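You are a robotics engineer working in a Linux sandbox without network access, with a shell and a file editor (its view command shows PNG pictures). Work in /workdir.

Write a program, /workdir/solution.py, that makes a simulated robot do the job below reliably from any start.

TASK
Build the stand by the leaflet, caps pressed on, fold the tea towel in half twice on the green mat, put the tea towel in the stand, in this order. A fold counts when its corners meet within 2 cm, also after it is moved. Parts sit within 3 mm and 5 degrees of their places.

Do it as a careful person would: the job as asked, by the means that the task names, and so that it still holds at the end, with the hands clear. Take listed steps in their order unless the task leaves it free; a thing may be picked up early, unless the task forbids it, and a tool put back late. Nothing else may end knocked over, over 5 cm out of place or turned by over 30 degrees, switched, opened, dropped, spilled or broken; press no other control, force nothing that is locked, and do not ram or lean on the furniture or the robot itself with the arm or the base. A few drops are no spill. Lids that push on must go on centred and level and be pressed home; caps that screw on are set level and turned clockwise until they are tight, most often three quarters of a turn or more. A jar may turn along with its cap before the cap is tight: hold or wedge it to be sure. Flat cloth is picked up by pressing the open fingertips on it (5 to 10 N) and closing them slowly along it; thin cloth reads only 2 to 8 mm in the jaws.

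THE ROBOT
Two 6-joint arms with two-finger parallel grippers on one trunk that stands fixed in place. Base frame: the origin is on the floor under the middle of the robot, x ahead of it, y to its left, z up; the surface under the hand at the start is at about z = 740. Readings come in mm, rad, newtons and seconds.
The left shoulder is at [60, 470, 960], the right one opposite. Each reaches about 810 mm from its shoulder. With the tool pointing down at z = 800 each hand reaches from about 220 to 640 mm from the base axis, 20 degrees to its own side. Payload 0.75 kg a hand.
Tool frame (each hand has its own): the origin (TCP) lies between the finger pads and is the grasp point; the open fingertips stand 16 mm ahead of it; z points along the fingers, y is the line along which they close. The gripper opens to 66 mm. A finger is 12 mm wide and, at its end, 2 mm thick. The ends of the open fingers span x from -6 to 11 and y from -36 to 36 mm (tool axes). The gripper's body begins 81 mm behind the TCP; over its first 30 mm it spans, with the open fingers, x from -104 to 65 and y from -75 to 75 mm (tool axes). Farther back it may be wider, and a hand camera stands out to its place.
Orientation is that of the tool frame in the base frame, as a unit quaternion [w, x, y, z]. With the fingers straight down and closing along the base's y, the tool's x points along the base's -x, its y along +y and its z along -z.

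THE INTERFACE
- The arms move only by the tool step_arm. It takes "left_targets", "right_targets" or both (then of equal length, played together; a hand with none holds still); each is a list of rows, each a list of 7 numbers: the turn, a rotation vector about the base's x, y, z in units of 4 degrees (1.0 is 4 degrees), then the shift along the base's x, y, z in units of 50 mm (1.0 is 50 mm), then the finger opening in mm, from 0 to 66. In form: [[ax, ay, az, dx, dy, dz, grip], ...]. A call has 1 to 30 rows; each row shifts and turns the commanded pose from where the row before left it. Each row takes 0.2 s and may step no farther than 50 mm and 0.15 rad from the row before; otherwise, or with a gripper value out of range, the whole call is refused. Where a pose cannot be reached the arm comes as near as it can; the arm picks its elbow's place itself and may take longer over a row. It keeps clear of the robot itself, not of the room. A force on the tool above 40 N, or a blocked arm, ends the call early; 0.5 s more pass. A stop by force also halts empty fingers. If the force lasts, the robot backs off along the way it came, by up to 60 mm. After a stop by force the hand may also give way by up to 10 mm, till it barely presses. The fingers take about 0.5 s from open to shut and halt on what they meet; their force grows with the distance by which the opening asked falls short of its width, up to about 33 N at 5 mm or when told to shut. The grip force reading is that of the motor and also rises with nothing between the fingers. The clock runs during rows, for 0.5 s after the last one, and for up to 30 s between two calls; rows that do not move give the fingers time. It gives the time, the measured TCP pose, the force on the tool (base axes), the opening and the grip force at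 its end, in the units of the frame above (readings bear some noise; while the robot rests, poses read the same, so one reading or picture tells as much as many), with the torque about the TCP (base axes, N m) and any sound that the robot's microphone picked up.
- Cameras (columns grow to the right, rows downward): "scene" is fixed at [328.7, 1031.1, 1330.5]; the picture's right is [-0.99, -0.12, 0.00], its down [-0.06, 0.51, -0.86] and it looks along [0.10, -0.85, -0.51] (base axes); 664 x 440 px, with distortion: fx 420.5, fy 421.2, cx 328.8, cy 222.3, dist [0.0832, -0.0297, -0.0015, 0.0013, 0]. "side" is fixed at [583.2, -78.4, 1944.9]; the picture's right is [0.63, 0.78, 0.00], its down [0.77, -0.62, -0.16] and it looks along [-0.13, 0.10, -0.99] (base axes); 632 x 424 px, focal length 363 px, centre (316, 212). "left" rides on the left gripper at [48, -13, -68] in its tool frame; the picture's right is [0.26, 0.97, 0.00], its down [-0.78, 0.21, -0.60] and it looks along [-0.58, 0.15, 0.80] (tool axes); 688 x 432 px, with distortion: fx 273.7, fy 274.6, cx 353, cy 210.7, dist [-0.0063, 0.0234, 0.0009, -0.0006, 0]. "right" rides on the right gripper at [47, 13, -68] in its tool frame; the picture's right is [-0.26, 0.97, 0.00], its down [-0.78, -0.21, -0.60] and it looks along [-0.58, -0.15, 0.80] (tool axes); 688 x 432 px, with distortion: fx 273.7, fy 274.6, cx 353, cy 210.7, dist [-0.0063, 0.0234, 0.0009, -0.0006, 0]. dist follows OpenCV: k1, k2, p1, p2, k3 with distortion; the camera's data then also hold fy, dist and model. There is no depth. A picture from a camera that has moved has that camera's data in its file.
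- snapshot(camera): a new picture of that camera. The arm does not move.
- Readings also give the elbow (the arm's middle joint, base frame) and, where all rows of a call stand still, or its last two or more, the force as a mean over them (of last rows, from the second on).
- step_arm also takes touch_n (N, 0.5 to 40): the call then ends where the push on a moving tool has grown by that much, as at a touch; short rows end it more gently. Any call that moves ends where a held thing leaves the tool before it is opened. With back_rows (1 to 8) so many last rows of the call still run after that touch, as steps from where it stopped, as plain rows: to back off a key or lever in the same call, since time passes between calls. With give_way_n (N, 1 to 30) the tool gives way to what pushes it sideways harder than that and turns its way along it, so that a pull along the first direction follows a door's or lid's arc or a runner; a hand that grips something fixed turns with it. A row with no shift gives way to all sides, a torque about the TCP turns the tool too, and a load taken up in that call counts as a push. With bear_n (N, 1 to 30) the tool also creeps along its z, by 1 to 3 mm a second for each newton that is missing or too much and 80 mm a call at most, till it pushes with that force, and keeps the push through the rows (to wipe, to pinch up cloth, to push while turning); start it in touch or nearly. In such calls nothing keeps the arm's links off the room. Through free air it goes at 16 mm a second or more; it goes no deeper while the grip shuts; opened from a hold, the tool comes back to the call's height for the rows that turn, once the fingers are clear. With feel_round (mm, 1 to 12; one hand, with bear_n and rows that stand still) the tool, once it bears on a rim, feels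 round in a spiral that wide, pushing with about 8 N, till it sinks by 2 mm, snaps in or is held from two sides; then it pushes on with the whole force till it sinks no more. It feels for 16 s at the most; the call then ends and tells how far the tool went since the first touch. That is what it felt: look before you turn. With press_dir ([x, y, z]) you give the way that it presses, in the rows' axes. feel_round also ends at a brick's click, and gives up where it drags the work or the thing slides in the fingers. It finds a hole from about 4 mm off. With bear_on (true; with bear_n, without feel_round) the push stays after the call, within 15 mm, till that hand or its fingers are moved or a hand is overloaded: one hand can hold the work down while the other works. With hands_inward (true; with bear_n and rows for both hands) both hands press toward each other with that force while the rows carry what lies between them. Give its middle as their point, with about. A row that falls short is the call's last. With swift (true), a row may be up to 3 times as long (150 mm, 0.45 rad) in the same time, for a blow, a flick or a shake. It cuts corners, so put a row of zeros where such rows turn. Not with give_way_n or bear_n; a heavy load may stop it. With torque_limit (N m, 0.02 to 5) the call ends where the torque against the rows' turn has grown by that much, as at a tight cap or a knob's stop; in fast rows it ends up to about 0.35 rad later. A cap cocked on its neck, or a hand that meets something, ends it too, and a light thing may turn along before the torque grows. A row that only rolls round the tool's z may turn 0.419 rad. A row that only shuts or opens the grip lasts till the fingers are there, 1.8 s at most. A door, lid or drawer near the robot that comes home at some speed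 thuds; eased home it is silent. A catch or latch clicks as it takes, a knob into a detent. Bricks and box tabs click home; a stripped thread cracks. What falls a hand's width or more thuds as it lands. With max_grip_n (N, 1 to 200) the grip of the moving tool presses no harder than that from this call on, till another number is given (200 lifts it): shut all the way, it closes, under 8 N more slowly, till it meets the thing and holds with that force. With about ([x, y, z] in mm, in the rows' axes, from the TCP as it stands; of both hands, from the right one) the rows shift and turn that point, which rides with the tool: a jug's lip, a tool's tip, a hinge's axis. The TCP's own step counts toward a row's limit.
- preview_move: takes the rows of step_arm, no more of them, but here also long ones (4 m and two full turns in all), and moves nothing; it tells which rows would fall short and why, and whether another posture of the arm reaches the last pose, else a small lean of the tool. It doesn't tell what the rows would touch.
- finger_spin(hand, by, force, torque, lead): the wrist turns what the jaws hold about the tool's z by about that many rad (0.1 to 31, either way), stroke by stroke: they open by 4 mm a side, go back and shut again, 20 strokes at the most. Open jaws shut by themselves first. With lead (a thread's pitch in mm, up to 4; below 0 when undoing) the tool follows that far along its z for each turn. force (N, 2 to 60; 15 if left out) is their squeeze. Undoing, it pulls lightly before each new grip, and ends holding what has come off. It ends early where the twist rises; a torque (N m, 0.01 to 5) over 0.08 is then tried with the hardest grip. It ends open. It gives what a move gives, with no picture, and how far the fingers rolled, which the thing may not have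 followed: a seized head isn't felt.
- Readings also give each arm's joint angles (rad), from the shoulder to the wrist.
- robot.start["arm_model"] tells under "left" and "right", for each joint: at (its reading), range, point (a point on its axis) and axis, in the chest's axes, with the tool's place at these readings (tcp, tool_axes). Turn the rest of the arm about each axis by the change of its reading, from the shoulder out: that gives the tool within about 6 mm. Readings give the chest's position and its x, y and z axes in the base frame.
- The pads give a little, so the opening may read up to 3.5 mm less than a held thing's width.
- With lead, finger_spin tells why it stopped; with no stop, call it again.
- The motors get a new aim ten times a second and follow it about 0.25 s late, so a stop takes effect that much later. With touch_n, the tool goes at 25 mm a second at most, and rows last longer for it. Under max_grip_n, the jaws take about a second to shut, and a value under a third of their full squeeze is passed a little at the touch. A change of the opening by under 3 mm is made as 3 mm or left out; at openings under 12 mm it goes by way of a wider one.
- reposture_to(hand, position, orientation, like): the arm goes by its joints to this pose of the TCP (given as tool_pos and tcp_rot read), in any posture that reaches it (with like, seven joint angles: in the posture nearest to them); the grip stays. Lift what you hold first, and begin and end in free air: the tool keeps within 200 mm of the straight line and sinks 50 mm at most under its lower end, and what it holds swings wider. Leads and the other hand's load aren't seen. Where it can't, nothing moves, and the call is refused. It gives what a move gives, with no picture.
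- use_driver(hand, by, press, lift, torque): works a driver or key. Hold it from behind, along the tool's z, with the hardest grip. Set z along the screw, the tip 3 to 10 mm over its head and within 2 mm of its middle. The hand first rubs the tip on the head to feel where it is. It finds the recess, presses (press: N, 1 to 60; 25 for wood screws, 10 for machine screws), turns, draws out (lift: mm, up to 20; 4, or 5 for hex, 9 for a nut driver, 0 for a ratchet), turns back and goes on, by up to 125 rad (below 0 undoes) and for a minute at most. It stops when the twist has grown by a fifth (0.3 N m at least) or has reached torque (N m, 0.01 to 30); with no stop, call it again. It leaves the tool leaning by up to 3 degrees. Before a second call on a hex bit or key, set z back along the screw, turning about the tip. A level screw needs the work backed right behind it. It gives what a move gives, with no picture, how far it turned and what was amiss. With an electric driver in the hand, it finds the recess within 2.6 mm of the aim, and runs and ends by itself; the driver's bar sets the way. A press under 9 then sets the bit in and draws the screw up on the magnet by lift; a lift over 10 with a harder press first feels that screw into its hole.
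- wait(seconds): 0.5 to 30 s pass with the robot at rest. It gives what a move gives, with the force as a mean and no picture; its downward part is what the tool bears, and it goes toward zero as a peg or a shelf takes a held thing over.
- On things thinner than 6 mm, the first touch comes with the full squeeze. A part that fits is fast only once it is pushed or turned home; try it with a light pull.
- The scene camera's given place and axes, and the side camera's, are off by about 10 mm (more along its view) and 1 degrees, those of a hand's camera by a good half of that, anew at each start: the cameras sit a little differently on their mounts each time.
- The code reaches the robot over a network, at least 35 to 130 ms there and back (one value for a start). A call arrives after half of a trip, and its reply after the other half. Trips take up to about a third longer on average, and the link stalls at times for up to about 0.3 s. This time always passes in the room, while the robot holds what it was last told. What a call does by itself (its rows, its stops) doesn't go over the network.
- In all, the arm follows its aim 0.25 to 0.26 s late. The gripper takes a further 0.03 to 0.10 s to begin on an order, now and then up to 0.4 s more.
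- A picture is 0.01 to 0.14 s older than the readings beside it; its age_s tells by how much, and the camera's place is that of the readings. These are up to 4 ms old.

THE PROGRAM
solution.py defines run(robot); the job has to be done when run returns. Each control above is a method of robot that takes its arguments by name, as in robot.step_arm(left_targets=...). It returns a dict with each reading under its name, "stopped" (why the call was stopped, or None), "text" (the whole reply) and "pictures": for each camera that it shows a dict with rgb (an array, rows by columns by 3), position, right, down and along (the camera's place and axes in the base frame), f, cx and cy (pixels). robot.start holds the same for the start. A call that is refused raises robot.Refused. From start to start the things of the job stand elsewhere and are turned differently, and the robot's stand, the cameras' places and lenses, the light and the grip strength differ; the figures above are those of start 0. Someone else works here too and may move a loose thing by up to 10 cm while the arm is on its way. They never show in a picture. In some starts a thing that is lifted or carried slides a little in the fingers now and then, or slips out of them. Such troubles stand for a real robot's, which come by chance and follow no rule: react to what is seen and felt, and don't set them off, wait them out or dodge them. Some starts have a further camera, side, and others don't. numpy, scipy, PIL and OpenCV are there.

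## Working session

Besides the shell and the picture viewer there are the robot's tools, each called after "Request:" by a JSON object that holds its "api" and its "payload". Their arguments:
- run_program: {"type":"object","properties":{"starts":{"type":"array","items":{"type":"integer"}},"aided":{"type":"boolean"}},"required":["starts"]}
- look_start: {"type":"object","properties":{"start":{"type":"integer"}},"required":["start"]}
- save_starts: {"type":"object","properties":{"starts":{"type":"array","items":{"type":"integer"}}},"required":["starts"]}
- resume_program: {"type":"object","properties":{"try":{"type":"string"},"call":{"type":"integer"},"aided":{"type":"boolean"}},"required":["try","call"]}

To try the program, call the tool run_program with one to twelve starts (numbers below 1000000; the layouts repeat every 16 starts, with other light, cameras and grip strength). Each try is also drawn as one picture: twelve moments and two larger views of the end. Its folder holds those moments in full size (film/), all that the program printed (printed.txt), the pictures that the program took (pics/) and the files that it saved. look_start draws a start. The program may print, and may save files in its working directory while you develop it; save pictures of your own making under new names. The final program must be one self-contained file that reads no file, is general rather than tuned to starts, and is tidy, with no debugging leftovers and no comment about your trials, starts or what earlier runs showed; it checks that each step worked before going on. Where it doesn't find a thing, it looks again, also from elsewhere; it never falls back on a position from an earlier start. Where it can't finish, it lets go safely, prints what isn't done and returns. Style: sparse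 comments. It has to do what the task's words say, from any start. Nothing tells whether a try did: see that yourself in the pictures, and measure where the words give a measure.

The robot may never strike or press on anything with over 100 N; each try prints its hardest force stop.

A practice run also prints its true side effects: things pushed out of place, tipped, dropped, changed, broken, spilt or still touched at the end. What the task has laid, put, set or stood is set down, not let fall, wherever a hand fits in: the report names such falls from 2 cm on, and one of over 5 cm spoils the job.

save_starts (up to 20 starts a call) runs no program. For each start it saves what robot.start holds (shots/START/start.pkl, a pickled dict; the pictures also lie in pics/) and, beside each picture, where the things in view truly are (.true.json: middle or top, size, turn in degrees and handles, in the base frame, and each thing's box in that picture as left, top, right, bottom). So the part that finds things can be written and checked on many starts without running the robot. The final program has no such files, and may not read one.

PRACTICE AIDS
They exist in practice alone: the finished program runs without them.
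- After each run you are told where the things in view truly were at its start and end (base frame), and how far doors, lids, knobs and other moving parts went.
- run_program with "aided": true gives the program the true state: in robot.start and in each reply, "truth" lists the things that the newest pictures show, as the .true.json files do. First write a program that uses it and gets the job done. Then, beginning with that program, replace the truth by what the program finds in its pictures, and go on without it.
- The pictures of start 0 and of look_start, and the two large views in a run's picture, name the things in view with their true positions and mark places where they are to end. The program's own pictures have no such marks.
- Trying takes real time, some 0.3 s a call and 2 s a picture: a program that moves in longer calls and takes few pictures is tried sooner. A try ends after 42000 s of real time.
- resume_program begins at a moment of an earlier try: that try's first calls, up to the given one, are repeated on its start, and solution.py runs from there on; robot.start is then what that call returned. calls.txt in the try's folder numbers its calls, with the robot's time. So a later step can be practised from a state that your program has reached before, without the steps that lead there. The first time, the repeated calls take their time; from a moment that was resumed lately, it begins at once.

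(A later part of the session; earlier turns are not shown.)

View /workdir/view/b.png

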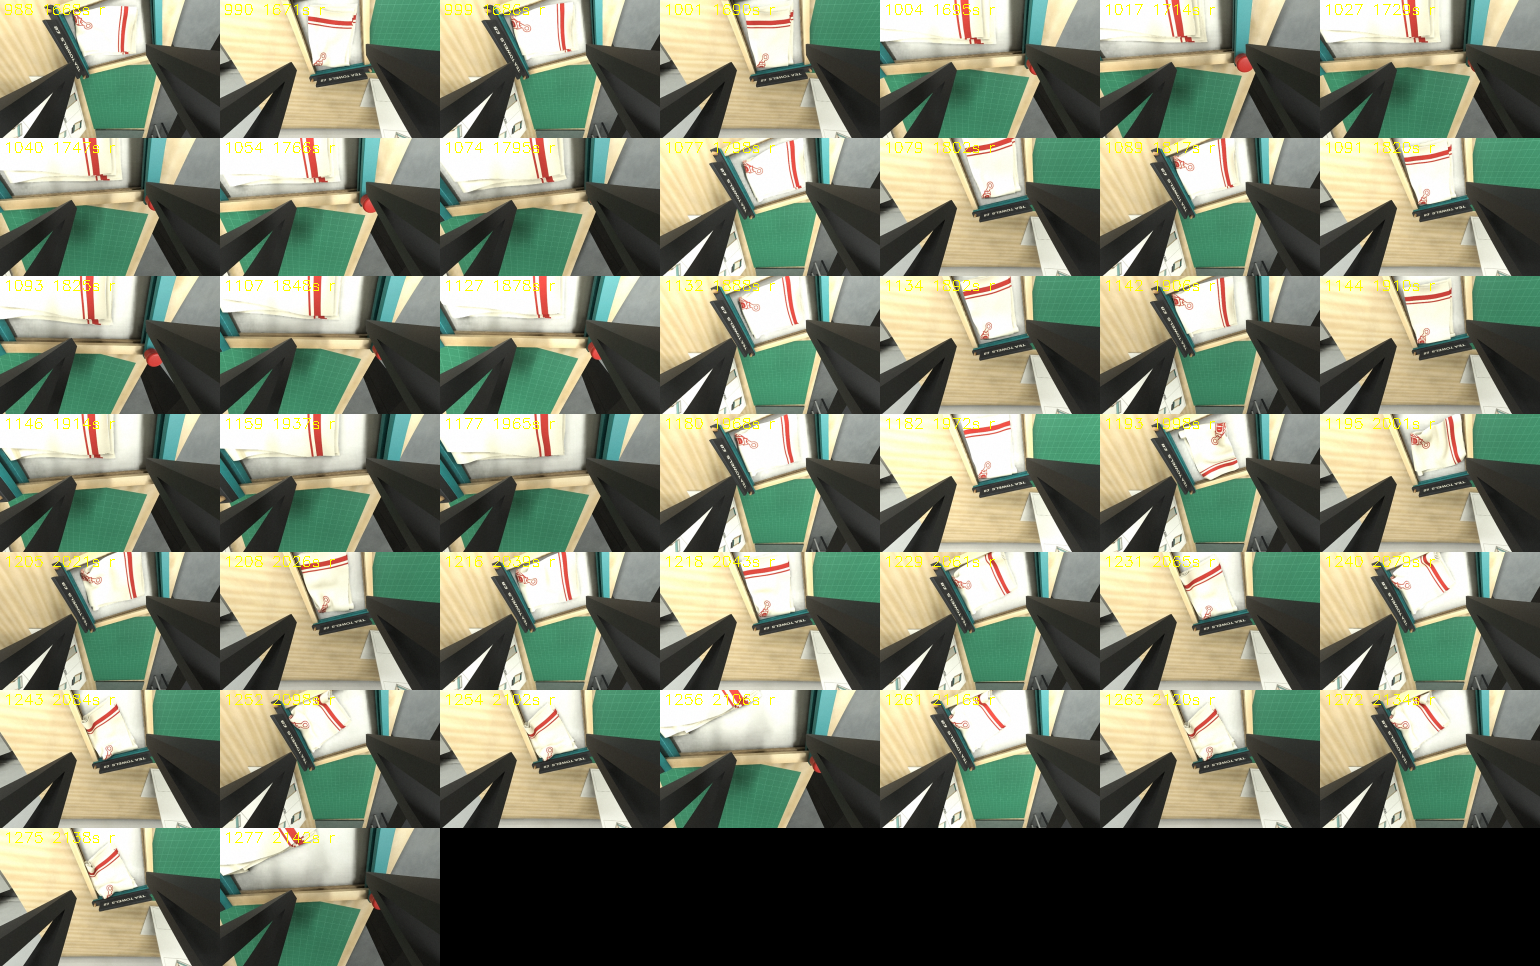

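View /workdir/view/a.png

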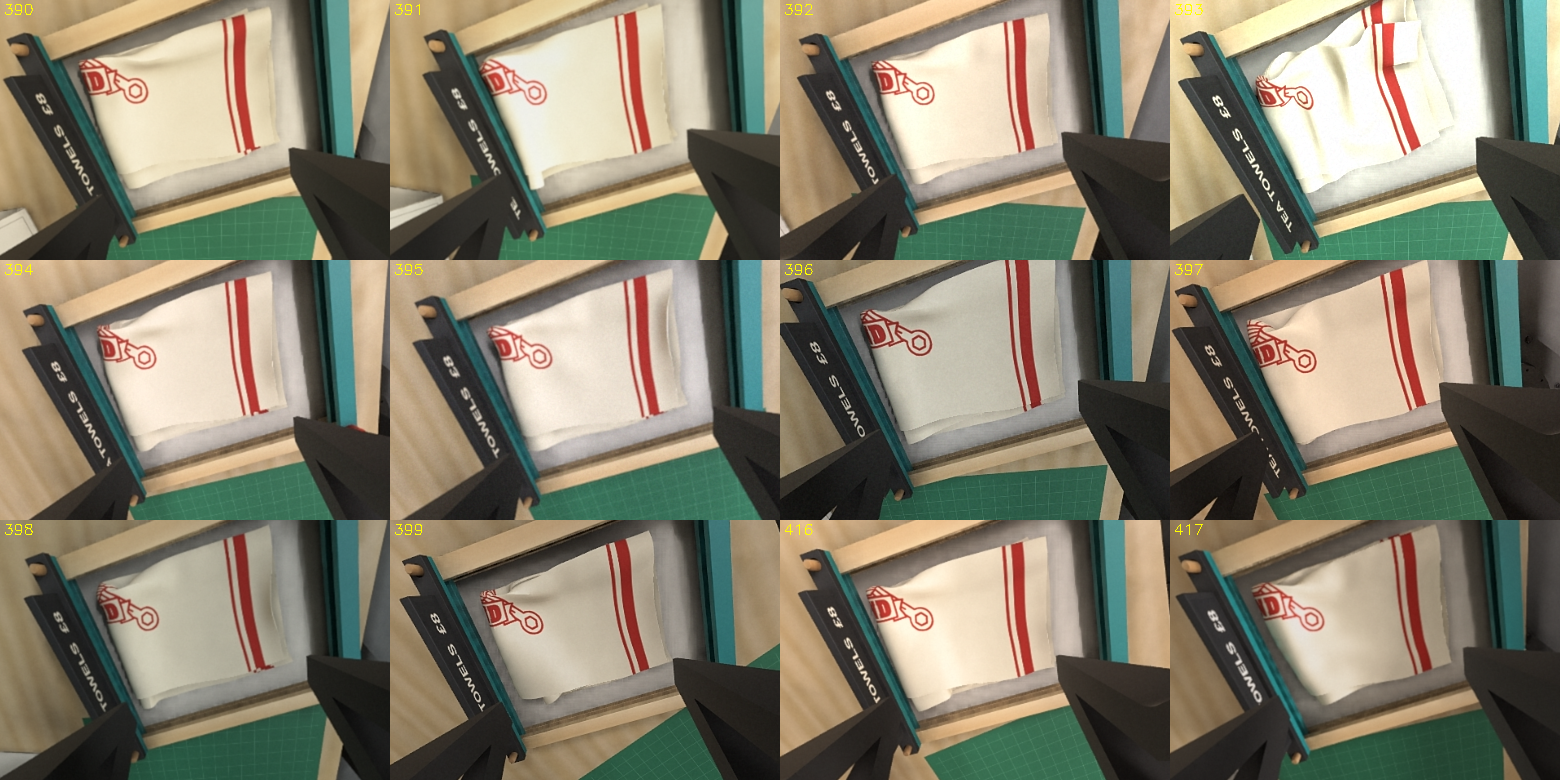

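```bash
cd /workdir; grep -n "class ClothView" -A45 src/e_find.py | cut -d- -f2- | grep -v "#dev"; grep -n "^def best_rectangle" -A26 src/*.py | cut -d- -f3-; sed -n 12,60p src/c_shot.py; sed -n 20,43p dev/lib.py; sed -n 96,110p dev/lib.py; ls runs/171_start393/pics | tail -2; cat runs/171_start393/pics/$(ls runs/171_start393/pics | grep json | tail -1)
```

```text
389:class ClothView:
    """Tells cloth from what it lies on in some pictures. Poses of cloth are level."""

    level, region = CLOTH, ((150, -480), (780, 460))

    def __init__(self, shots, mat):
        self.shots, self.mat = shots, mat

    def merits(self, chart):
        colours = chart.colours(self.shots, self.level)
        cloth = np.isin(colours, (PALE, RED)) | on_mat(chart, self.mat, 6) & np.isin(colours, (WOOD, DARK))
        return np.select([cloth, colours == UNSEEN], [1, 0], -1).astype(np.float32)

    def whole(self, half, ahead=0.0):
        """The rectangle of cloth with these half sizes, x pointing roughly ahead, and how well it fits."""
        chart = Chart(*self.region, 3.0)
        pose, share = best_rectangle(chart, self.merits(chart), *half, 24, 2.0)
        return raised(pose if pose[:3, 0] @ toward(ahead) > 0 else pose @ HALF_TURN, self.level), share

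    def corner(self, guess, side, legs, reach, turns=12):
        """The corner near guess, where the edge that x points out of meets the one on the given side, and how clear it is.

        legs are the lengths of the two edges to go by.
        """
        size = max(legs) + 1.5 * reach + 10
        chart, peaks = Chart(guess[:2, 3] - size, guess[:2, 3] + size, 1.0), []
        merits = self.merits(chart)
        x, y = np.meshgrid(*[np.arange(-leg - reach - 6, reach + 7) for leg in legs[::-1]], indexing='ij')
        spots, near = np.stack([x + 0.5, side * (y + 0.5), 0 * x], -1), np.maximum(np.abs(x), np.abs(y)) <= reach
        for turn in rad(np.arange(-turns, turns + 1, 1.5)):
            pose = guess @ frame(axes=rz(turn))
            seen = lookup(merits, chart.cells(apply(pose, spots - [0.5, side * 0.5, 0])), cv2.INTER_NEAREST)
            shares = []
            for axis, leg in enumerate(legs):
                steps = np.mean([(np.roll(seen, k, axis) > 0) & (np.roll(seen, -1 - k, axis) < 0) for k in range(5)], axis=0)
                total = np.cumsum(steps, 1 - axis)
                shares.append((total - np.roll(total, leg, 1 - axis)) / leg)
            merit = np.sqrt(np.maximum(shares[0] * shares[1], 0)) * near
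            peaks.append((merit.max(), pose @ frame(spots.reshape(-1, 3)[merit.argmax()])))
        share, pose = max(peaks, key=lambda peak: peak[0])
        return pose, share

    def covered(self, corner, side):
        """For what length each edge of a corner, first the one that x points out of, borders on neither mat nor table."""
        chart, along = Chart(corner[:2, 3] - 100, corner[:2, 3] + 100, 1.0), np.arange(-80.0, 12)
        edges = [[[12, side * y, 0] for y in along], [[x, side * 12, 0] for x in along]]
src/e_find.py:53:def best_rectangle(chart, merits, half_x, half_y, band, step):
    """The level pose (height zero) of the rectangle with the most merit just inside it and the least just outside.

    Also gives the share of its outline that the merits bear out.
    """
    reach = int((np.hypot(half_x, half_y) + band) / chart.cell)
    x, y = np.meshgrid(*[np.arange(-reach, reach + 1) * chart.cell] * 2)
    peaks = []
    for turn in rad(np.arange(-90, 90, step)):
        c, s = np.cos(turn), np.sin(turn)
        out = np.maximum(np.abs(c * x + s * y) - half_x, np.abs(c * y - s * x) - half_y)
        mask = (-np.clip(2 * out / chart.cell, -1, 1) * (np.abs(out) < band)).astype(np.float32)
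        merit = cv2.filter2D(merits.astype(np.float32), -1, mask, borderType=cv2.BORDER_CONSTANT) / np.abs(mask).sum()
        peaks.append((merit.max(), turn, chart.place(np.unravel_index(merit.argmax(), merit.shape)[::-1])))
    share, turn, spot = max(peaks, key=lambda peak: peak[0])
    return frame(at_height(spot, 0), rz(turn)), share


def find_holes(shot, chart, z):
    """Dark spots in wood or teal: (colour, place)."""
    holes, turns = [], np.arange(8) * np.pi / 4
    green = lookup(shot.smooth[..., 1] * shot.clear, chart.pixels(shot, z))
    around = np.sort([np.roll(green, (6.8 / chart.cell * toward(turn)[:2]).round().astype(int), (1, 0))
                      for turn in turns], axis=0)
    depth = cv2.GaussianBlur(green, (0, 0), 2.2 / chart.cell) / (around[1:4].mean(0) + 1)
    lowest = (depth == cv2.erode(depth, np.ones((11, 11)))) & (depth < 0.9) & (around[0] > 0)
    for spot in chart.place(np.argwhere(lowest)[:, ::-1]):
class Shot:
    """A picture of a hand camera, with the camera's calibrated pose."""

    def __init__(self, picture, arm):
        self.arm, self.opening = arm, arm.opening
        self.rgb = np.ascontiguousarray(picture['rgb'])
        self.lens = np.array([[picture['f'], 0, picture['cx']], [0, picture.get('fy', picture['f']), picture['cy']], [0, 0, 1]])
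        self.dist = np.array(picture.get('dist', np.zeros(5)), float)
        self.read = arm.ik(camera_pose(picture) @ inverse(arm.mount))
        self.locate()
        self.smooth = cv2.GaussianBlur(self.rgb.astype(np.float32), (0, 0), 0.6)
        self.clear = self.beside_fingers()

    def locate(self):
        self.camera = self.arm.true_camera(self.read)
        self.tool = self.arm.fk(self.read + self.arm.offsets(self.read))

    def beside_fingers(self):
        mask = np.ones(self.rgb.shape[:2], np.uint8)
        for hull, side in itertools.product(FINGER, (-1, 1)):
            local = apply(inverse(self.camera) @ self.tool, (hull + [0, self.opening / 2, 0]) * [1, side, 1])
            pixels = local[:, :2] / np.maximum(local[:, 2:], 2) * np.diag(self.lens)[:2] + self.lens[:2, 2]
            cv2.fillConvexPoly(mask, cv2.convexHull(pixels.round().astype(np.int32)), 0)
        return cv2.erode(mask, np.ones((5, 5)), borderValue=0)

    def cover(self, solids, pose):
        """The pixels that convex solids, each given by points on it, cover at pose."""
        mask = np.zeros_like(self.clear)
        for points in solids:
            points = apply(pose, points)
            ahead = points[(points - self.camera[:3, 3]) @ self.camera[:3, 2] > 10]
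            if len(ahead):
                cv2.fillConvexPoly(mask, cv2.convexHull((8 * self.project(ahead)).round().astype(np.int32)), 1, shift=3)
        return mask

    def without(self, solids, pose):
        """The same picture with the pixels of those solids left out."""
        other = copy.copy(self)
        other.clear = self.clear & (1 - cv2.dilate(self.cover(solids, pose), np.ones((15, 15))))
        other.__dict__.pop('colours', None)
        return other

    def tinted(self):
        """Red, green and blue without the colour cast; red that is burnt out is guessed from the other two."""
        red, green, blue = np.moveaxis(self.smooth * self.arm.tint + 1, -1, 0)
        return np.where(self.smooth[..., 0] > 243, np.maximum(red, green * np.sqrt(green / blue)), red), green, blue

    def colours(self):
    return out
_S0=None
_T={}
def tints(r):
    if r not in _T:
        S=shots(r,'cal',False); _T[r]={}
        for h in ('left','right'):
            Q=[s for s in S if s.arm.name==h]
            if Q:
                for s in Q: s.arm=Q[0].arm
                balance(Q[0].arm,Q,np.array([430,0,741.])); _T[r][h]=Q[0].arm.tint
    return _T[r]
PAL=np.array([[0,0,0],[70,70,70],[255,0,0],[0,200,220],[0,130,0],[220,160,60],[255,255,255]],np.uint8)
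def shots(r,tag=None,tint=True):
    global _S0
    _S0=_S0 or start(0); out=[]
    E=records(r,'shot'); last={e[3]:e[5] for e in E}
    for _,n,t,h,pic,err,mount,op,truth in E:
        if not err.any(): err=last[h]
        if tag is not None and not t.startswith(tag): continue
        a=Arm(h,_S0); a.errors=err; a.mount=mount; a.opening=op
        a.tint=[e for e in E if e[3]==h][-1][4]['tint'] if 'tint' in pic else tints(r).get(h,a.tint) if tint else a.tint
        s=Shot(pic,a); s.tag=t; s.n=n; s.truth=truth; out.append(s)
    return out
def shot_of(e):
    global _S0
    _S0=_S0 or start(0)
    _,n,t,h,pic,err,mount,op,truth=e
    pic=dict(pic); pic['rgb']=pic['rgb'] if pic['rgb'].ndim==3 else cv2.imdecode(pic['rgb'],1)[...,::-1].copy()
    a=Arm(h,_S0); a.errors=err; a.mount=mount; a.opening=op; a.tint=pic['tint']
    s=Shot(pic,a); s.tag=t; s.n=n; s.truth=truth; return s
994_left.json
994_left.png
{"position": [420.0, 74.1, 925.2], "right": [-0.0668, 0.9974, -0.0242], "down": [0.8754, 0.0702, 0.4784], "along": [0.4789, 0.0107, -0.8778], "f": 273.7, "cx": 353.0, "cy": 210.7, "fy": 274.6, "dist": [-0.0063, 0.0234, 0.0009, -0.0006, 0], "model": "radial", "age_s": 0.051}
```

Request:
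{"api": "save_starts", "payload": {"starts": [390,391,392,393,394,395,396,397,398,399,416,417]}}

```text
shots/390: start.pkl, pics/000_scene.true.json, pics/000_right.true.json, pics/000_left.true.json, pics/000_side.true.json
shots/391: start.pkl, pics/000_scene.true.json, pics/000_right.true.json, pics/000_left.true.json, pics/000_side.true.json
shots/392: start.pkl, pics/000_scene.true.json, pics/000_right.true.json, pics/000_left.true.json, pics/000_side.true.json
shots/393: start.pkl, pics/000_scene.true.json, pics/000_right.true.json, pics/000_left.true.json, pics/000_side.true.json
shots/394: start.pkl, pics/000_scene.true.json, pics/000_right.true.json, pics/000_left.true.json, pics/000_side.true.json
shots/395: start.pkl, pics/000_scene.true.json, pics/000_right.true.json, pics/000_left.true.json, pics/000_side.true.json
shots/396: start.pkl, pics/000_scene.true.json, pics/000_right.true.json, pics/000_left.true.json, pics/000_side.true.json
shots/397: start.pkl, pics/000_scene.true.json, pics/000_right.true.json, pics/000_left.true.json, pics/000_side.true.json
shots/398: start.pkl, pics/000_scene.true.json, pics/000_right.true.json, pics/000_left.true.json, pics/000_side.true.json
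shots/399: start.pkl, pics/000_scene.true.json, pics/000_right.true.json, pics/000_left.true.json, pics/000_side.true.json
shots/416: start.pkl, pics/000_scene.true.json, pics/000_right.true.json, pics/000_left.true.json, pics/000_side.true.json
shots/417: start.pkl, pics/000_scene.true.json, pics/000_right.true.json, pics/000_left.true.json, pics/000_side.true.json
```

```bash
cd /workdir/dev; sed -n 1,6p lib.py; nproc; cat > t173.py <<'E'
# replay of a final-build run's pictures after the stow
from lib import *
import json,re,multiprocessing as mp
np.set_printoptions(precision=1,suppress=True,linewidth=200)
END={390:(422,-325,-75),391:(427,-463,-67),392:(426,-387,-69),393:(481,-381,-74),394:(433,-408,-87),395:(436,-309,-90),396:(470,-457,-79),397:(399,-342,-88),398:(415,-361,-78),399:(495,-368,-113),416:(488,-343,-98),417:(406,-446,-87)}
def load(s):
    d=f'/workdir/runs/171_start{s}'; S=pickle.load(open(f'/workdir/shots/{s}/start.pkl','rb'))
    job=Job(types.SimpleNamespace(start=S)); arms={a.name:a for a in job.arms}
    T=[float(l.split()[1]) for l in open(d+'/calls.txt') if 'snapshot' in l]
    P=[p for p in sorted(glob.glob(d+'/pics/*.png'),key=lambda p:int(p.split('/')[-1].split('_')[0])) if not p.split('/')[-1].startswith('000')]
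    J=[json.load(open(p[:-4]+'.json')) for p in P]
    def shot(k): return Shot({**J[k],'rgb':cv2.imread(P[k])[...,::-1]},arms[P[k].split('_')[-1][:-4]])
    cal=[shot(k) for k in range(18)]; calibrate(job.arms,cal,MIDDLE); job.mat=find_mat(cal)
    job.built=list(LEAFLET); job.capped=list(CAP_SEATS)
    x,y,a=END[s]; end=frame([x,y,BASE],rz(rad(a+90)))
    def near(k,pose):
        c=pose@job.right.mount; return P[k].endswith('right.png') and norm(c[:3,3]-J[k]['position'])<40 and c[:3,0]@J[k]['right']>0.98
    ah=bearing(end[:,0]); R=job.right
    A=[view_pose(R,end[:3,3],ah+t,330,16,8) for t in (1.3,-0.2)]
    B=[view_pose(R,apply(end,sp),ah+t,270,12,ti) for sp,t,ti in (([-100,60,0],-0.2,16),([100,-60,0],1.5,18))]
    pairs=lambda V:[k for k in range(len(P)-1) if near(k,V[0]) and near(k+1,V[1])]
    kb=pairs(B)[-1]; q=[shot(kb),shot(kb+1)]; shape=job.stand_shape()
    G=[search(f,shifted(end,[dx,0,0]),q,np.array([6,6,0,0,0,2])) for f in (shape,stand_shape(job.blocks())) for dx in (0,10)]
    job.stand,sup=max([fit(shape,g,q,np.array([3,3,1,.1,.1,1])) for g in G],key=lambda o:o[1])
    return job,end,sup,[(T[k],[shot(k),shot(k+1)]) for k in pairs(A) if k>kb]
def one(s):
    job,end,sup,Q=load(s); pickle.dump((job.mat,job.stand,end,Q),open(f'/tmp/r171_{s}.pkl','wb'))
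    out=f'{s} pushed after stow {(inverse(job.stand)@end)[:2,3]} {deg(bearing((inverse(job.stand)@end)[:,0])):.0f} sup {sup:.2f}'
    for t,q in Q[:9]:
        p,sh=StandView(q,job.mat,job.stand).whole(FOLDED,bearing(job.stand[:,0])+np.pi/2); r=inverse(job.stand)@p
        out+=' | %d: %d %d %d %.2f'%(t,*xyy(r)[[0,1,3]],sh)
    return out
if __name__=='__main__':
    with mp.Pool(4) as p: print('\n'.join(p.map(one,END)))
E
time OMP_NUM_THREADS=1 OPENBLAS_NUM_THREADS=1 timeout 280 python3 t173.py 2>&1 | tail -14
```

```text
import sys,glob,types,pickle,numpy as np,cv2
sol=types.ModuleType('sol'); sys.modules['sol']=sol
exec(compile(''.join(open(f).read() for f in sorted(glob.glob('/workdir/src/*.py'))),'/workdir/dev/_all.py','exec'),sol.__dict__)
open('/workdir/dev/_all.py','w').write(''.join(open(f).read() for f in sorted(glob.glob('/workdir/src/*.py'))))
from sol import *
np.set_printoptions(precision=2,suppress=True,linewidth=200)
2
cal right [  0.03  -0.28   0.65  -0.89  -0.92  -0.99   5.16   3.79 -11.77  -0.14  -0.33  -0.05   0.02   0.02   0.15  -0.03]
cal pairs 6005 misfit 0.25 [680 680 680 679 680 680 652 680 660 680 664 680 680 680 680 576 670 629]
390 pushed after stow [-2.   3.7] 2 sup 0.75 | 1490: 24 -2 76 0.89 | 1507: 16 -9 88 0.89 | 1574: -3 -2 90 0.85 | 1592: 13 -9 88 0.87
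391 pushed after stow [-13.    2.8] 2 sup 0.72 | 1745: 16 -15 79 0.85 | 1765: 18 -10 89 0.83 | 1877: 0 -6 93 0.84 | 1895: 12 -8 89 0.85 | 1986: -9 0 95 0.78 | 2005: 10 -7 91 0.84 | 2077: -17 -3 95 0.80 | 2096: 12 -8 91 0.84 | 2156: -13 -1 95 0.80
392 pushed after stow [-6.9  7.7] 1 sup 0.79 | 1912: 19 -7 78 0.88 | 1931: 13 -7 88 0.86 | 1997: -1 -2 92 0.84 | 2016: 16 -6 90 0.87
393 pushed after stow [-5.9  8.5] 4 sup 0.89 | 1667: 11 -5 79 0.60 | 1686: 17 -3 85 0.67 | 1798: -13 9 91 0.72 | 1816: 13 -9 93 0.52 | 1888: -6 -1 95 0.66 | 1905: 19 -7 87 0.80 | 1968: 35 -7 179 0.51 | 1997: 6 1 5 0.63 | 2021: -6 -14 91 0.80
394 pushed after stow [-8.3 -0.4] 2 sup 0.88 | 1816: 23 -3 80 0.83 | 1833: 17 -6 86 0.83 | 1866: 17 -9 90 0.87 | 1948: 0 0 94 0.87 | 1967: 14 -9 90 0.87 | 2008: 8 -6 92 0.88 | 2026: 11 -6 90 0.86
395 pushed after stow [-2.7  4.9] 2 sup 0.85 | 1796: 18 -2 75 0.85 | 1814: 15 -8 87 0.89 | 1874: -5 -3 89 0.84 | 1890: 12 -2 89 0.86
396 pushed after stow [3.  7.2] 1 sup 0.74 | 1600: 20 -6 77 0.84 | 1619: 16 -12 87 0.84 | 1685: 4 -6 89 0.85 | 1703: 10 -8 89 0.84
397 pushed after stow [-17.3  -1. ] 1 sup 0.88 | 1780: 14 -18 71 0.82 | 1799: 14 -9 91 0.87 | 1864: -3 -2 93 0.83 | 1883: 14 -6 91 0.87
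398 pushed after stow [-8.2  1.3] 0 sup 0.84 | 1895: 19 -7 80 0.86 | 1913: 13 -8 88 0.84 | 1978: -3 -2 90 0.82 | 1995: 11 -5 90 0.84
399 pushed after stow [-3.1 -1.9] -0 sup 0.82 | 1832: 23 -9 74 0.79 | 1850: 18 -11 88 0.83 | 1932: 2 -5 90 0.84 | 1950: 11 -4 90 0.83
416 pushed after stow [-7.5  4.2] 0 sup 0.76 | 1852: 19 -6 78 0.84 | 1870: 16 -6 86 0.85 | 1963: -2 -3 90 0.84 | 1982: 15 0 90 0.84
417 pushed after stow [0.7 5. ] 2 sup 0.65 | 1876: 18 17 70 0.75 | 1895: 11 -9 90 0.78 | 1933: -3 -2 94 0.78 | 1950: 11 -6 90 0.79
real	0m45.324s
user	1m22.599s
sys	0m4.037s
```

```bash
cd /workdir; python3 - <<'E'
exec(open('dev/ed.py').read())
sub('src/e_find.py',
('def best_rectangle(chart, merits, half_x, half_y, band, step):','def best_rectangle(chart, merits, half_x, half_y, band, step, ahead=0.0, within=np.pi):'),
('''    Also gives the share of its outline that the merits bear out.
''','''    Its x or -x lies within that angle of ahead. Also gives the share of its outline that the merits bear out.
'''),
('''    peaks = []
    for turn in rad(np.arange(-90, 90, step)):
        c, s''','''    peaks, turns = [], rad(np.arange(-90, 90, step))
    for turn in turns[np.abs(wrap(turns - ahead, np.pi)) < within]:
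        c, s'''),
('def whole(self, half, ahead=0.0):','def whole(self, half, ahead=0.0, within=np.pi):'),
('*half, 24, 2.0)','*half, 24, 2.0, ahead, within)'))
sub('src/h_towel.py',('.whole(FOLDED, ahead + np.pi / 2)','.whole(FOLDED, ahead + rad(78), rad(36))'))
E
grep -ah "^INSIDE" runs/1[56][0-9]*/log.txt | awk -F']' '{print $2}' | awk '{printf "%d\n", $2}' | sort -n | (head -6; echo ..; tail -6) | tr '\n' ' '; echo
cd dev; python3 - <<'E'
from lib import *
n=same=0
for f in sorted(glob.glob('/tmp/r171_*.pkl')):
    mat,stand,end,Q=pickle.load(open(f,'rb')); ah=bearing(stand[:,0])
    for t,q in (Q[:7] if '393' in f else Q[:1]+Q[-1:]):
        V=StandView(q,mat,stand); p0,_=V.whole(FOLDED,ah+np.pi/2); p,sh=V.whole(FOLDED,ah+rad(78),rad(36)); n+=1
        if np.allclose(p,p0): same+=1
        else: print(f,t,xyy(inverse(stand)@p0),xyy(inverse(stand)@p),sh)
print(same,n)
E
cd ..; python3 dev/build.py final && python3 dev/unused.py; python3 -c "import solution"; diff dev/solution_171.py solution.py | grep '^>'; cp solution.py dev/solution_172.py; ls runs | grep -c "start\(41[89]\|42[0-6]\)$"
```

```text
50 56 68 70 72 73 .. 
/tmp/r171_393.pkl 1968.2 [ 35.16  -7.74   0.57 179.58] [-12.71  12.02   0.57 105.58] 0.41928673
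28 29
attrs never read set()
self attrs never set {'level'}
unknown set()
default never overridden hidden margin
2534 lines; >130: 0 >140: 0
> def best_rectangle(chart, merits, half_x, half_y, band, step, ahead=0.0, within=np.pi):
>     Its x or -x lies within that angle of ahead. Also gives the share of its outline that the merits bear out.
>     peaks, turns = [], rad(np.arange(-90, 90, step))
>     for turn in turns[np.abs(wrap(turns - ahead, np.pi)) < within]:
>     def whole(self, half, ahead=0.0, within=np.pi):
>         pose, share = best_rectangle(chart, self.merits(chart), *half, 24, 2.0, ahead, within)
>         self.folded, share = StandView(shots, self.mat, self.stand).whole(FOLDED, ahead + rad(78), rad(36))
0
```

Request:
{"api": "run_program", "payload": {"starts": [418,419,420,421,422,423,424,425,426]}}

```text
start 418: the program ran to its end; ended at 1812 s after 1021 calls; force stops 0; side effects: none; picture: runs/173_start418/film.png
truly, at the start (base frame, mm): stand middle [503.0, -452.0, 779.0], turned -92.0 degrees; long slat middle [317.0, 219.0, 754.0], turned 80.0 degrees; long slat middle [376.0, 346.0, 754.0], turned -91.0 degrees; long slat middle [419.0, 346.0, 754.0], turned -91.0 degrees; long slat middle [462.0, 345.0, 754.0], turned -91.0 degrees; short slat middle [505.0, 384.0, 754.0], turned -91.0 degrees; short slat middle [548.0, 384.0, 754.0], turned -91.0 degrees; short slat middle [628.0, 419.0, 754.0], turned -96.0 degrees; short slat middle [716.0, 313.0, 745.0], turned 92.0 degrees; price board middle [503.0, -452.0, 778.0], turned -92.0 degrees; dowel cap middle [547.0, 194.0, 758.0], turned 164.0 degrees; dowel cap middle [609.0, 207.0, 758.0], turned 115.0 degrees; tea towel middle [490.0, -91.0, 741.0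], its own corners [[287.0, 60.0, 741.0], [418.0, -320.0, 741.0], [683.0, -240.0, 745.0], [553.0, 140.0, 741.0]], 100% lying open; green mat top [485.0, -70.0, 740.0], turned -90.0 degrees; stand top [503.0, -452.0, 752.0], turned -92.0 degrees
truly, at the end (base frame, mm): stand middle [490.0, -449.0, 779.0], turned -90.0 degrees; long slat middle [492.0, -349.0, 757.0], turned 0.0 degrees; long slat middle [490.0, -549.0, 757.0], turned 180.0 degrees; long slat middle [490.0, -550.0, 779.0], turned 180.0 degrees; long slat middle [490.0, -350.0, 779.0], turned 180.0 degrees; short slat middle [621.0, -451.0, 768.0], turned -90.0 degrees; short slat middle [361.0, -449.0, 768.0], turned -90.0 degrees; short slat middle [621.0, -451.0, 790.0], turned -90.0 degrees; short slat middle [359.0, -449.0, 790.0], turned 90.0 degrees; price board middle [621.0, -450.0, 822.0], turned -90.0 degrees; dowel cap middle [360.0, -549.0, 806.0], turned 72.0 degrees; dowel cap middle [361.0, -349.0, 806.0], turned 56.0 degrees; tea towel middle [502.0, -455.0, 757.0], its own corners [[403.0, -395.0, 753.0], [407.0, -393.0, 763.0], [402.0, -392.0, 756.0], [410.0, -400.0, 755.0]], 26% lying open; green mat top [485.0, -70.0, 740.0], turned -90.0 degrees; stand top [490.0, -449.0, 752.0], turned -90.0 degrees; slat board middle [483.0, 345.0, 744.0], turned -91.0 degrees

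start 419: the program ran to its end; ended at 1917 s after 1094 calls; force stops 0; side effects: none; picture: runs/173_start419/film.png
truly, at the start (base frame, mm): stand middle [405.0, -316.0, 779.0], turned -94.0 degrees; long slat middle [285.0, 445.0, 754.0], turned -90.0 degrees; long slat middle [328.0, 445.0, 754.0], turned -90.0 degrees; long slat middle [371.0, 445.0, 754.0], turned -90.0 degrees; long slat middle [413.0, 445.0, 754.0], turned -90.0 degrees; short slat middle [456.0, 485.0, 754.0], turned -90.0 degrees; short slat middle [499.0, 485.0, 754.0], turned -90.0 degrees; short slat middle [542.0, 485.0, 754.0], turned -90.0 degrees; short slat middle [621.0, 513.0, 751.0], turned -103.0 degrees; price board middle [405.0, -316.0, 778.0], turned -94.0 degrees; dowel cap middle [459.0, 288.0, 758.0], turned 162.0 degrees; dowel cap middle [674.0, 352.0, 749.0], turned -136.0 degrees; tea towel middle [377.0, 69.0, 740.0], its own corners [[295.0, 304.0, 760.0], [210.0, -77.0, 705.0], [453.0, -162.0, 741.0], [559.0, 224.0, 741.0]], 100% lying open; green mat top [435.0, 30.0, 740.0], turned -90.0 degrees; stand top [405.0, -316.0, 752.0], turned -94.0 degrees; slat board middle [435.0, 445.0, 744.0], turned -90.0 degrees
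truly, at the end (base frame, mm): stand middle [389.0, -314.0, 779.0], turned -93.0 degrees; long slat middle [384.0, -413.0, 757.0], turned 177.0 degrees; long slat middle [395.0, -213.0, 757.0], turned 177.0 degrees; long slat middle [384.0, -414.0, 779.0], turned 177.0 degrees; long slat middle [395.0, -213.0, 779.0], turned 177.0 degrees; short slat middle [519.0, -321.0, 768.0], turned -93.0 degrees; short slat middle [259.0, -306.0, 768.0], turned -93.0 degrees; short slat middle [520.0, -321.0, 790.0], turned -93.0 degrees; short slat middle [258.0, -307.0, 790.0], turned 87.0 degrees; price board middle [520.0, -320.0, 822.0], turned -93.0 degrees; dowel cap middle [254.0, -407.0, 806.0], turned 89.0 degrees; dowel cap middle [264.0, -207.0, 806.0], turned 169.0 degrees; tea towel middle [404.0, -322.0, 757.0], its own corners [[306.0, -257.0, 753.0], [312.0, -258.0, 762.0], [309.0, -256.0, 757.0], [314.0, -264.0, 755.0]], 25% lying open; green mat top [435.0, 30.0, 740.0], turned -90.0 degrees; stand top [389.0, -314.0, 752.0], turned -93.0 degrees; slat board middle [435.0, 445.0, 744.0], turned -90.0 degrees

start 420: the program ran to its end; ended at 1802 s after 1039 calls; force stops 0; side effects: none; picture: runs/173_start420/film.png
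truly, at the start (base frame, mm): stand middle [430.0, -313.0, 779.0], turned -94.0 degrees; long slat middle [283.0, 462.0, 754.0], turned -87.0 degrees; long slat middle [326.0, 464.0, 754.0], turned -87.0 degrees; long slat middle [368.0, 467.0, 754.0], turned -87.0 degrees; long slat middle [411.0, 469.0, 754.0], turned -87.0 degrees; short slat middle [452.0, 511.0, 754.0], turned -87.0 degrees; short slat middle [494.0, 514.0, 754.0], turned -87.0 degrees; short slat middle [537.0, 516.0, 754.0], turned -87.0 degrees; short slat middle [580.0, 518.0, 754.0], turned -87.0 degrees; price board middle [430.0, -313.0, 778.0], turned -94.0 degrees; dowel cap middle [518.0, 356.0, 758.0], turned 86.0 degrees; dowel cap middle [741.0, 383.0, 749.0], turned -113.0 degrees; tea towel middle [420.0, 69.0, 741.0], its own corners [[259.0, 263.0, 741.0], [296.0, -135.0, 741.0], [572.0, -121.0, 741.0], [535.0, 279.0, 741.0]], 100% lying open; green mat top [435.0, 30.0, 740.0], turned -90.0 degrees; stand top [430.0, -313.0, 752.0], turned -94.0 degrees
truly, at the end (base frame, mm): stand middle [419.0, -314.0, 779.0], turned -94.0 degrees; long slat middle [412.0, -414.0, 757.0], turned 176.0 degrees; long slat middle [425.0, -214.0, 757.0], turned 176.0 degrees; long slat middle [413.0, -414.0, 779.0], turned 176.0 degrees; long slat middle [426.0, -214.0, 779.0], turned 176.0 degrees; short slat middle [548.0, -323.0, 768.0], turned -94.0 degrees; short slat middle [289.0, -306.0, 768.0], turned -94.0 degrees; short slat middle [549.0, -323.0, 790.0], turned -94.0 degrees; short slat middle [288.0, -305.0, 790.0], turned -94.0 degrees; price board middle [548.0, -323.0, 822.0], turned -94.0 degrees; dowel cap middle [282.0, -405.0, 806.0], turned 3.0 degrees; dowel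 cap middle [296.0, -206.0, 806.0], turned -174.0 degrees; tea towel middle [430.0, -321.0, 758.0], its own corners [[336.0, -251.0, 753.0], [342.0, -255.0, 761.0], [337.0, -254.0, 756.0], [341.0, -256.0, 755.0]], 25% lying open; green mat top [435.0, 30.0, 740.0], turned -90.0 degrees; stand top [419.0, -314.0, 752.0], turned -94.0 degrees; slat board middle [433.0, 470.0, 744.0], turned -87.0 degrees

start 421: the program ran to its end; ended at 1794 s after 1000 calls; force stops 0; side effects: none; picture: runs/173_start421/film.png
truly, at the start (base frame, mm): stand middle [500.0, -488.0, 779.0], turned -97.0 degrees; long slat middle [338.0, 315.0, 754.0], turned -89.0 degrees; long slat middle [380.0, 316.0, 754.0], turned -89.0 degrees; long slat middle [423.0, 316.0, 754.0], turned -89.0 degrees; long slat middle [466.0, 317.0, 754.0], turned -89.0 degrees; short slat middle [508.0, 357.0, 754.0], turned -89.0 degrees; short slat middle [551.0, 358.0, 754.0], turned -89.0 degrees; short slat middle [594.0, 358.0, 754.0], turned -89.0 degrees; short slat middle [723.0, 323.0, 751.0], turned 159.0 degrees; price board middle [500.0, -488.0, 778.0], turned -97.0 degrees; dowel cap middle [534.0, 192.0, 758.0], turned -89.0 degrees; dowel cap middle [708.0, 175.0, 749.0], turned 138.0 degrees; tea towel middle [446.0, -78.0, 741.0], its own corners [[371.0, 160.0, 753.0], [257.0, -220.0, 727.0], [515.0, -311.0, 741.0], [633.0, 72.0, 741.0]], 100% lying open; green mat top [485.0, -120.0, 740.0], turned -90.0 degrees; stand top [500.0, -488.0, 752.0], turned -97.0 degrees; slat board middle [488.0, 317.0, 744.0], turned -89.0 degrees
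truly, at the end (base frame, mm): stand middle [484.0, -483.0, 779.0], turned -95.0 degrees; long slat middle [475.0, -583.0, 757.0], turned 174.0 degrees; long slat middle [493.0, -383.0, 757.0], turned 174.0 degrees; long slat middle [474.0, -583.0, 779.0], turned 175.0 degrees; long slat middle [494.0, -383.0, 779.0], turned 174.0 degrees; short slat middle [613.0, -496.0, 768.0], turned -95.0 degrees; short slat middle [354.0, -471.0, 768.0], turned -96.0 degrees; short slat middle [614.0, -496.0, 790.0], turned -95.0 degrees; short slat middle [354.0, -471.0, 790.0], turned 85.0 degrees; price board middle [614.0, -496.0, 822.0], turned -95.0 degrees; dowel cap middle [345.0, -570.0, 806.0], turned -178.0 degrees; dowel cap middle [364.0, -371.0, 806.0], turned 78.0 degrees; tea towel middle [502.0, -490.0, 757.0], its own corners [[409.0, -421.0, 753.0], [415.0, -424.0, 766.0], [412.0, -420.0, 757.0], [411.0, -426.0, 755.0]], 26% lying open; green mat top [485.0, -120.0, 740.0], turned -90.0 degrees; stand top [484.0, -483.0, 752.0], turned -95.0 degrees; slat board middle [488.0, 317.0, 744.0], turned -89.0 degrees

start 422: the program ran to its end; ended at 2198 s after 1272 calls; force stops 0; side effects: none; picture: runs/173_start422/film.png
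truly, at the start (base frame, mm): stand middle [431.0, -323.0, 779.0], turned -76.0 degrees; long slat middle [296.0, 456.0, 754.0], turned -89.0 degrees; long slat middle [339.0, 457.0, 754.0], turned -89.0 degrees; long slat middle [382.0, 378.0, 754.0], turned 90.0 degrees; long slat middle [424.0, 458.0, 754.0], turned -89.0 degrees; short slat middle [467.0, 499.0, 754.0], turned -89.0 degrees; short slat middle [513.0, 545.0, 754.0], turned 90.0 degrees; short slat middle [552.0, 500.0, 754.0], turned -89.0 degrees; short slat middle [674.0, 524.0, 745.0], turned 80.0 degrees; price board middle [431.0, -323.0, 778.0], turned -76.0 degrees; dowel cap middle [503.0, 283.0, 751.0], turned 13.0 degrees; dowel cap middle [606.0, 349.0, 758.0], turned -93.0 degrees; tea towel middle [361.0, 25.0, 740.0], its own corners [[247.0, 251.0, 741.0], [213.0, -147.0, 708.0], [467.0, -194.0, 741.0], [520.0, 204.0, 741.0]], 100% lying open; green mat top [435.0, 30.0, 740.0], turned -90.0 degrees; stand top [431.0, -323.0, 752.0], turned -76.0 degrees; slat board middle [446.0, 459.0, 744.0], turned -89.0 degrees
truly, at the end (base frame, mm): stand middle [420.0, -328.0, 779.0], turned -76.0 degrees; long slat middle [445.0, -424.0, 757.0], turned -166.0 degrees; long slat middle [395.0, -230.0, 757.0], turned -166.0 degrees; long slat middle [444.0, -425.0, 779.0], turned 14.0 degrees; long slat middle [395.0, -230.0, 779.0], turned -166.0 degrees; short slat middle [545.0, -296.0, 768.0], turned -76.0 degrees; short slat middle [294.0, -359.0, 768.0], turned 104.0 degrees; short slat middle [545.0, -296.0, 790.0], turned -76.0 degrees; short slat middle [293.0, -359.0, 790.0], turned -76.0 degrees; price board middle [545.0, -296.0, 822.0], turned -76.0 degrees; dowel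 cap middle [318.0, -457.0, 806.0], turned 25.0 degrees; dowel cap middle [269.0, -263.0, 806.0], turned -152.0 degrees; tea towel middle [426.0, -330.0, 759.0], its own corners [[319.0, -297.0, 753.0], [322.0, -292.0, 761.0], [315.0, -292.0, 756.0], [325.0, -294.0, 755.0]], 24% lying open; green mat top [435.0, 30.0, 740.0], turned -90.0 degrees; stand top [420.0, -328.0, 752.0], turned -76.0 degrees; slat board middle [446.0, 459.0, 744.0], turned -89.0 degrees

start 423: the program ran to its end; ended at 2171 s after 1272 calls; force stops 0; side effects: none; picture: runs/173_start423/film.png
truly, at the start (base frame, mm): stand middle [449.0, -460.0, 779.0], turned -70.0 degrees; long slat middle [282.0, 308.0, 754.0], turned -89.0 degrees; long slat middle [325.0, 309.0, 754.0], turned -89.0 degrees; long slat middle [368.0, 309.0, 754.0], turned -89.0 degrees; long slat middle [411.0, 310.0, 754.0], turned -89.0 degrees; short slat middle [453.0, 350.0, 754.0], turned -89.0 degrees; short slat middle [496.0, 351.0, 754.0], turned -89.0 degrees; short slat middle [539.0, 352.0, 754.0], turned -89.0 degrees; short slat middle [745.0, 324.0, 745.0], turned -96.0 degrees; price board middle [449.0, -460.0, 778.0], turned -70.0 degrees; dowel cap middle [508.0, 181.0, 758.0], turned -2.0 degrees; dowel cap middle [688.0, 157.0, 749.0], turned 123.0 degrees; tea towel middle [411.0, -118.0, 741.0], its own corners [[320.0, 118.0, 741.0], [229.0, -273.0, 741.0], [496.0, -346.0, 741.0], [588.0, 44.0, 741.0]], 100% lying open; green mat top [435.0, -120.0, 740.0], turned -90.0 degrees; stand top [449.0, -460.0, 752.0], turned -70.0 degrees; slat board middle [432.0, 310.0, 744.0], turned -89.0 degrees
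truly, at the end (base frame, mm): stand middle [435.0, -457.0, 779.0], turned -66.0 degrees; long slat middle [476.0, -548.0, 757.0], turned -156.0 degrees; long slat middle [395.0, -366.0, 757.0], turned -156.0 degrees; long slat middle [476.0, -549.0, 779.0], turned -156.0 degrees; long slat middle [394.0, -365.0, 779.0], turned -156.0 degrees; short slat middle [553.0, -403.0, 768.0], turned 114.0 degrees; short slat middle [316.0, -509.0, 768.0], turned 115.0 degrees; short slat middle [554.0, -403.0, 790.0], turned 114.0 degrees; short slat middle [316.0, -510.0, 790.0], turned 114.0 degrees; price board middle [554.0, -404.0, 822.0], turned -66.0 degrees; dowel cap middle [358.0, -601.0, 806.0], turned -104.0 degrees; dowel cap middle [275.0, -419.0, 806.0], turned 48.0 degrees; tea towel middle [438.0, -461.0, 757.0], its own corners [[330.0, -453.0, 753.0], [327.0, -446.0, 762.0], [325.0, -441.0, 756.0], [324.0, -447.0, 754.0]], 27% lying open; green mat top [435.0, -120.0, 740.0], turned -90.0 degrees; stand top [435.0, -457.0, 752.0], turned -66.0 degrees; slat board middle [432.0, 310.0, 744.0], turned -89.0 degrees

start 424: the program ran to its end; ended at 2651 s after 1477 calls; force stops 0; side effects: none; picture: runs/173_start424/film.png
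truly, at the start (base frame, mm): stand middle [429.0, -386.0, 779.0], turned -69.0 degrees; long slat middle [285.0, 395.0, 754.0], turned -90.0 degrees; long slat middle [328.0, 395.0, 754.0], turned -90.0 degrees; long slat middle [731.0, 381.0, 745.0], turned 57.0 degrees; long slat middle [413.0, 395.0, 754.0], turned -90.0 degrees; short slat middle [456.0, 435.0, 754.0], turned -90.0 degrees; short slat middle [500.0, 463.0, 754.0], turned -95.0 degrees; short slat middle [542.0, 435.0, 754.0], turned -90.0 degrees; short slat middle [584.0, 435.0, 754.0], turned -90.0 degrees; price board middle [429.0, -386.0, 778.0], turned -69.0 degrees; dowel cap middle [480.0, 270.0, 758.0], turned -90.0 degrees; dowel cap middle [523.0, 274.0, 758.0], turned 10.0 degrees; tea towel middle [408.0, -51.0, 741.0], its own corners [[208.0, 103.0, 737.0], [332.0, -278.0, 741.0], [599.0, -202.0, 741.0], [474.0, 179.0, 741.0]], 100% lying open; green mat top [435.0, -20.0, 740.0], turned -90.0 degrees; stand top [429.0, -386.0, 752.0], turned -69.0 degrees; slat board middle [435.0, 395.0, 744.0], turned -90.0 degrees
truly, at the end (base frame, mm): stand middle [418.0, -386.0, 779.0], turned -67.0 degrees; long slat middle [458.0, -477.0, 757.0], turned -157.0 degrees; long slat middle [379.0, -294.0, 757.0], turned -157.0 degrees; long slat middle [379.0, -294.0, 779.0], turned -156.0 degrees; long slat middle [458.0, -478.0, 779.0], turned -157.0 degrees; short slat middle [538.0, -335.0, 768.0], turned -67.0 degrees; short slat middle [299.0, -437.0, 768.0], turned -67.0 degrees; short slat middle [537.0, -336.0, 790.0], turned -67.0 degrees; short slat middle [297.0, -437.0, 790.0], turned -67.0 degrees; price board middle [537.0, -335.0, 822.0], turned -67.0 degrees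; dowel cap middle [338.0, -529.0, 806.0], turned 172.0 degrees; dowel cap middle [259.0, -345.0, 806.0], turned -48.0 degrees; tea towel middle [426.0, -393.0, 758.0], its own corners [[316.0, -379.0, 753.0], [317.0, -375.0, 764.0], [309.0, -372.0, 757.0], [317.0, -377.0, 755.0]], 27% lying open; green mat top [435.0, -20.0, 740.0], turned -90.0 degrees; stand top [418.0, -386.0, 752.0], turned -67.0 degrees; slat board middle [435.0, 395.0, 744.0], turned -90.0 degrees

start 425: the program ran to its end; ended at 1593 s after 903 calls; force stops 0; side effects: none; picture: runs/173_start425/film.png
truly, at the start (base frame, mm): stand middle [501.0, -383.0, 779.0], turned -77.0 degrees; long slat middle [338.0, 394.0, 754.0], turned -93.0 degrees; long slat middle [381.0, 392.0, 754.0], turned -93.0 degrees; long slat middle [423.0, 390.0, 754.0], turned -93.0 degrees; long slat middle [466.0, 388.0, 754.0], turned -93.0 degrees; short slat middle [511.0, 426.0, 754.0], turned -93.0 degrees; short slat middle [754.0, 363.0, 745.0], turned 103.0 degrees; short slat middle [596.0, 421.0, 754.0], turned -93.0 degrees; short slat middle [639.0, 419.0, 754.0], turned -93.0 degrees; price board middle [501.0, -383.0, 778.0], turned -77.0 degrees; dowel cap middle [548.0, 357.0, 758.0], turned 177.0 degrees; dowel cap middle [642.0, 241.0, 758.0], turned -170.0 degrees; tea towel middle [525.0, -4.0, 741.0], its own corners [[364.0, 190.0, 741.0], [401.0, -208.0, 741.0], [677.0, -194.0, 741.0], [640.0, 206.0, 741.0]], 100% lying open; green mat top [485.0, -20.0, 740.0], turned -90.0 degrees; stand top [501.0, -383.0, 752.0], turned -77.0 degrees; slat board middle [488.0, 387.0, 744.0], turned -93.0 degrees
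truly, at the end (base frame, mm): stand middle [496.0, -384.0, 779.0], turned -76.0 degrees; long slat middle [519.0, -481.0, 757.0], turned -166.0 degrees; long slat middle [473.0, -287.0, 757.0], turned -166.0 degrees; long slat middle [521.0, -480.0, 779.0], turned -166.0 degrees; long slat middle [471.0, -287.0, 779.0], turned -166.0 degrees; short slat middle [623.0, -352.0, 768.0], turned -76.0 degrees; short slat middle [798.0, 375.0, 745.0], turned 102.0 degrees; short slat middle [371.0, -415.0, 768.0], turned -76.0 degrees; short slat middle [520.0, -225.0, 779.0], turned -77.0 degrees; price board middle [558.0, -567.0, 766.0], turned -167.0 degrees; dowel cap middle [548.0, 357.0, 758.0], turned 177.0 degrees; dowel cap middle [642.0, 241.0, 758.0], turned -170.0 degrees; tea towel middle [511.0, -6.0, 741.0], its own corners [[361.0, 191.0, 741.0], [384.0, -207.0, 741.0], [654.0, -196.0, 741.0], [632.0, 201.0, 741.0]], 100% lying open; green mat top [485.0, -20.0, 740.0], turned -90.0 degrees; stand top [496.0, -384.0, 752.0], turned -76.0 degrees; slat board middle [488.0, 387.0, 744.0], turned -93.0 degrees
Stopped at part 7 of the stand: the left arm cannot reach [750. 377. 808.]. Not done: part 7 of the stand, part 8 of the stand, part 9 of the stand, cap 1, cap 2, the first fold, the second fold, smoothing the hem, matching the corners, putting the towel in the stand, tidying it there.

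start 426: the program ran to its end; ended at 2156 s after 1235 calls; force stops 0; side effects: none; picture: runs/173_start426/film.png
truly, at the start (base frame, mm): stand middle [441.0, -409.0, 779.0], turned -89.0 degrees; long slat middle [285.0, 395.0, 754.0], turned -90.0 degrees; long slat middle [328.0, 395.0, 754.0], turned -90.0 degrees; long slat middle [371.0, 395.0, 754.0], turned -90.0 degrees; long slat middle [413.0, 395.0, 754.0], turned -90.0 degrees; short slat middle [456.0, 435.0, 754.0], turned -90.0 degrees; short slat middle [499.0, 435.0, 754.0], turned -90.0 degrees; short slat middle [630.0, 238.0, 753.0], turned -7.0 degrees; short slat middle [728.0, 476.0, 745.0], turned -80.0 degrees; price board middle [441.0, -409.0, 778.0], turned -89.0 degrees; dowel cap middle [480.0, 270.0, 758.0], turned -90.0 degrees; dowel cap middle [655.0, 333.0, 749.0], turned 128.0 degrees; tea towel middle [415.0, -22.0, 741.0], its own corners [[251.0, 170.0, 741.0], [294.0, -228.0, 741.0], [570.0, -210.0, 741.0], [528.0, 189.0, 741.0]], 100% lying open; green mat top [435.0, -20.0, 740.0], turned -90.0 degrees; stand top [441.0, -409.0, 752.0], turned -89.0 degrees
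truly, at the end (base frame, mm): stand middle [430.0, -407.0, 779.0], turned -88.0 degrees; long slat middle [434.0, -506.0, 757.0], turned -177.0 degrees; long slat middle [426.0, -306.0, 757.0], turned -178.0 degrees; long slat middle [434.0, -506.0, 779.0], turned -178.0 degrees; long slat middle [426.0, -306.0, 779.0], turned -178.0 degrees; short slat middle [560.0, -402.0, 768.0], turned -87.0 degrees; short slat middle [300.0, -411.0, 768.0], turned -88.0 degrees; short slat middle [560.0, -402.0, 790.0], turned -88.0 degrees; short slat middle [299.0, -412.0, 790.0], turned -88.0 degrees; price board middle [559.0, -401.0, 822.0], turned -88.0 degrees; dowel cap middle [304.0, -512.0, 806.0], turned 172.0 degrees; dowel cap middle [296.0, -312.0, 806.0], turned 59.0 degrees; tea towel middle [437.0, -411.0, 758.0], its own corners [[337.0, -348.0, 753.0], [345.0, -354.0, 763.0], [338.0, -354.0, 758.0], [341.0, -351.0, 755.0]], 26% lying open; green mat top [435.0, -20.0, 740.0], turned -90.0 degrees; stand top [430.0, -407.0, 752.0], turned -88.0 degrees; slat board middle [435.0, 395.0, 744.0], turned -90.0 degrees
```

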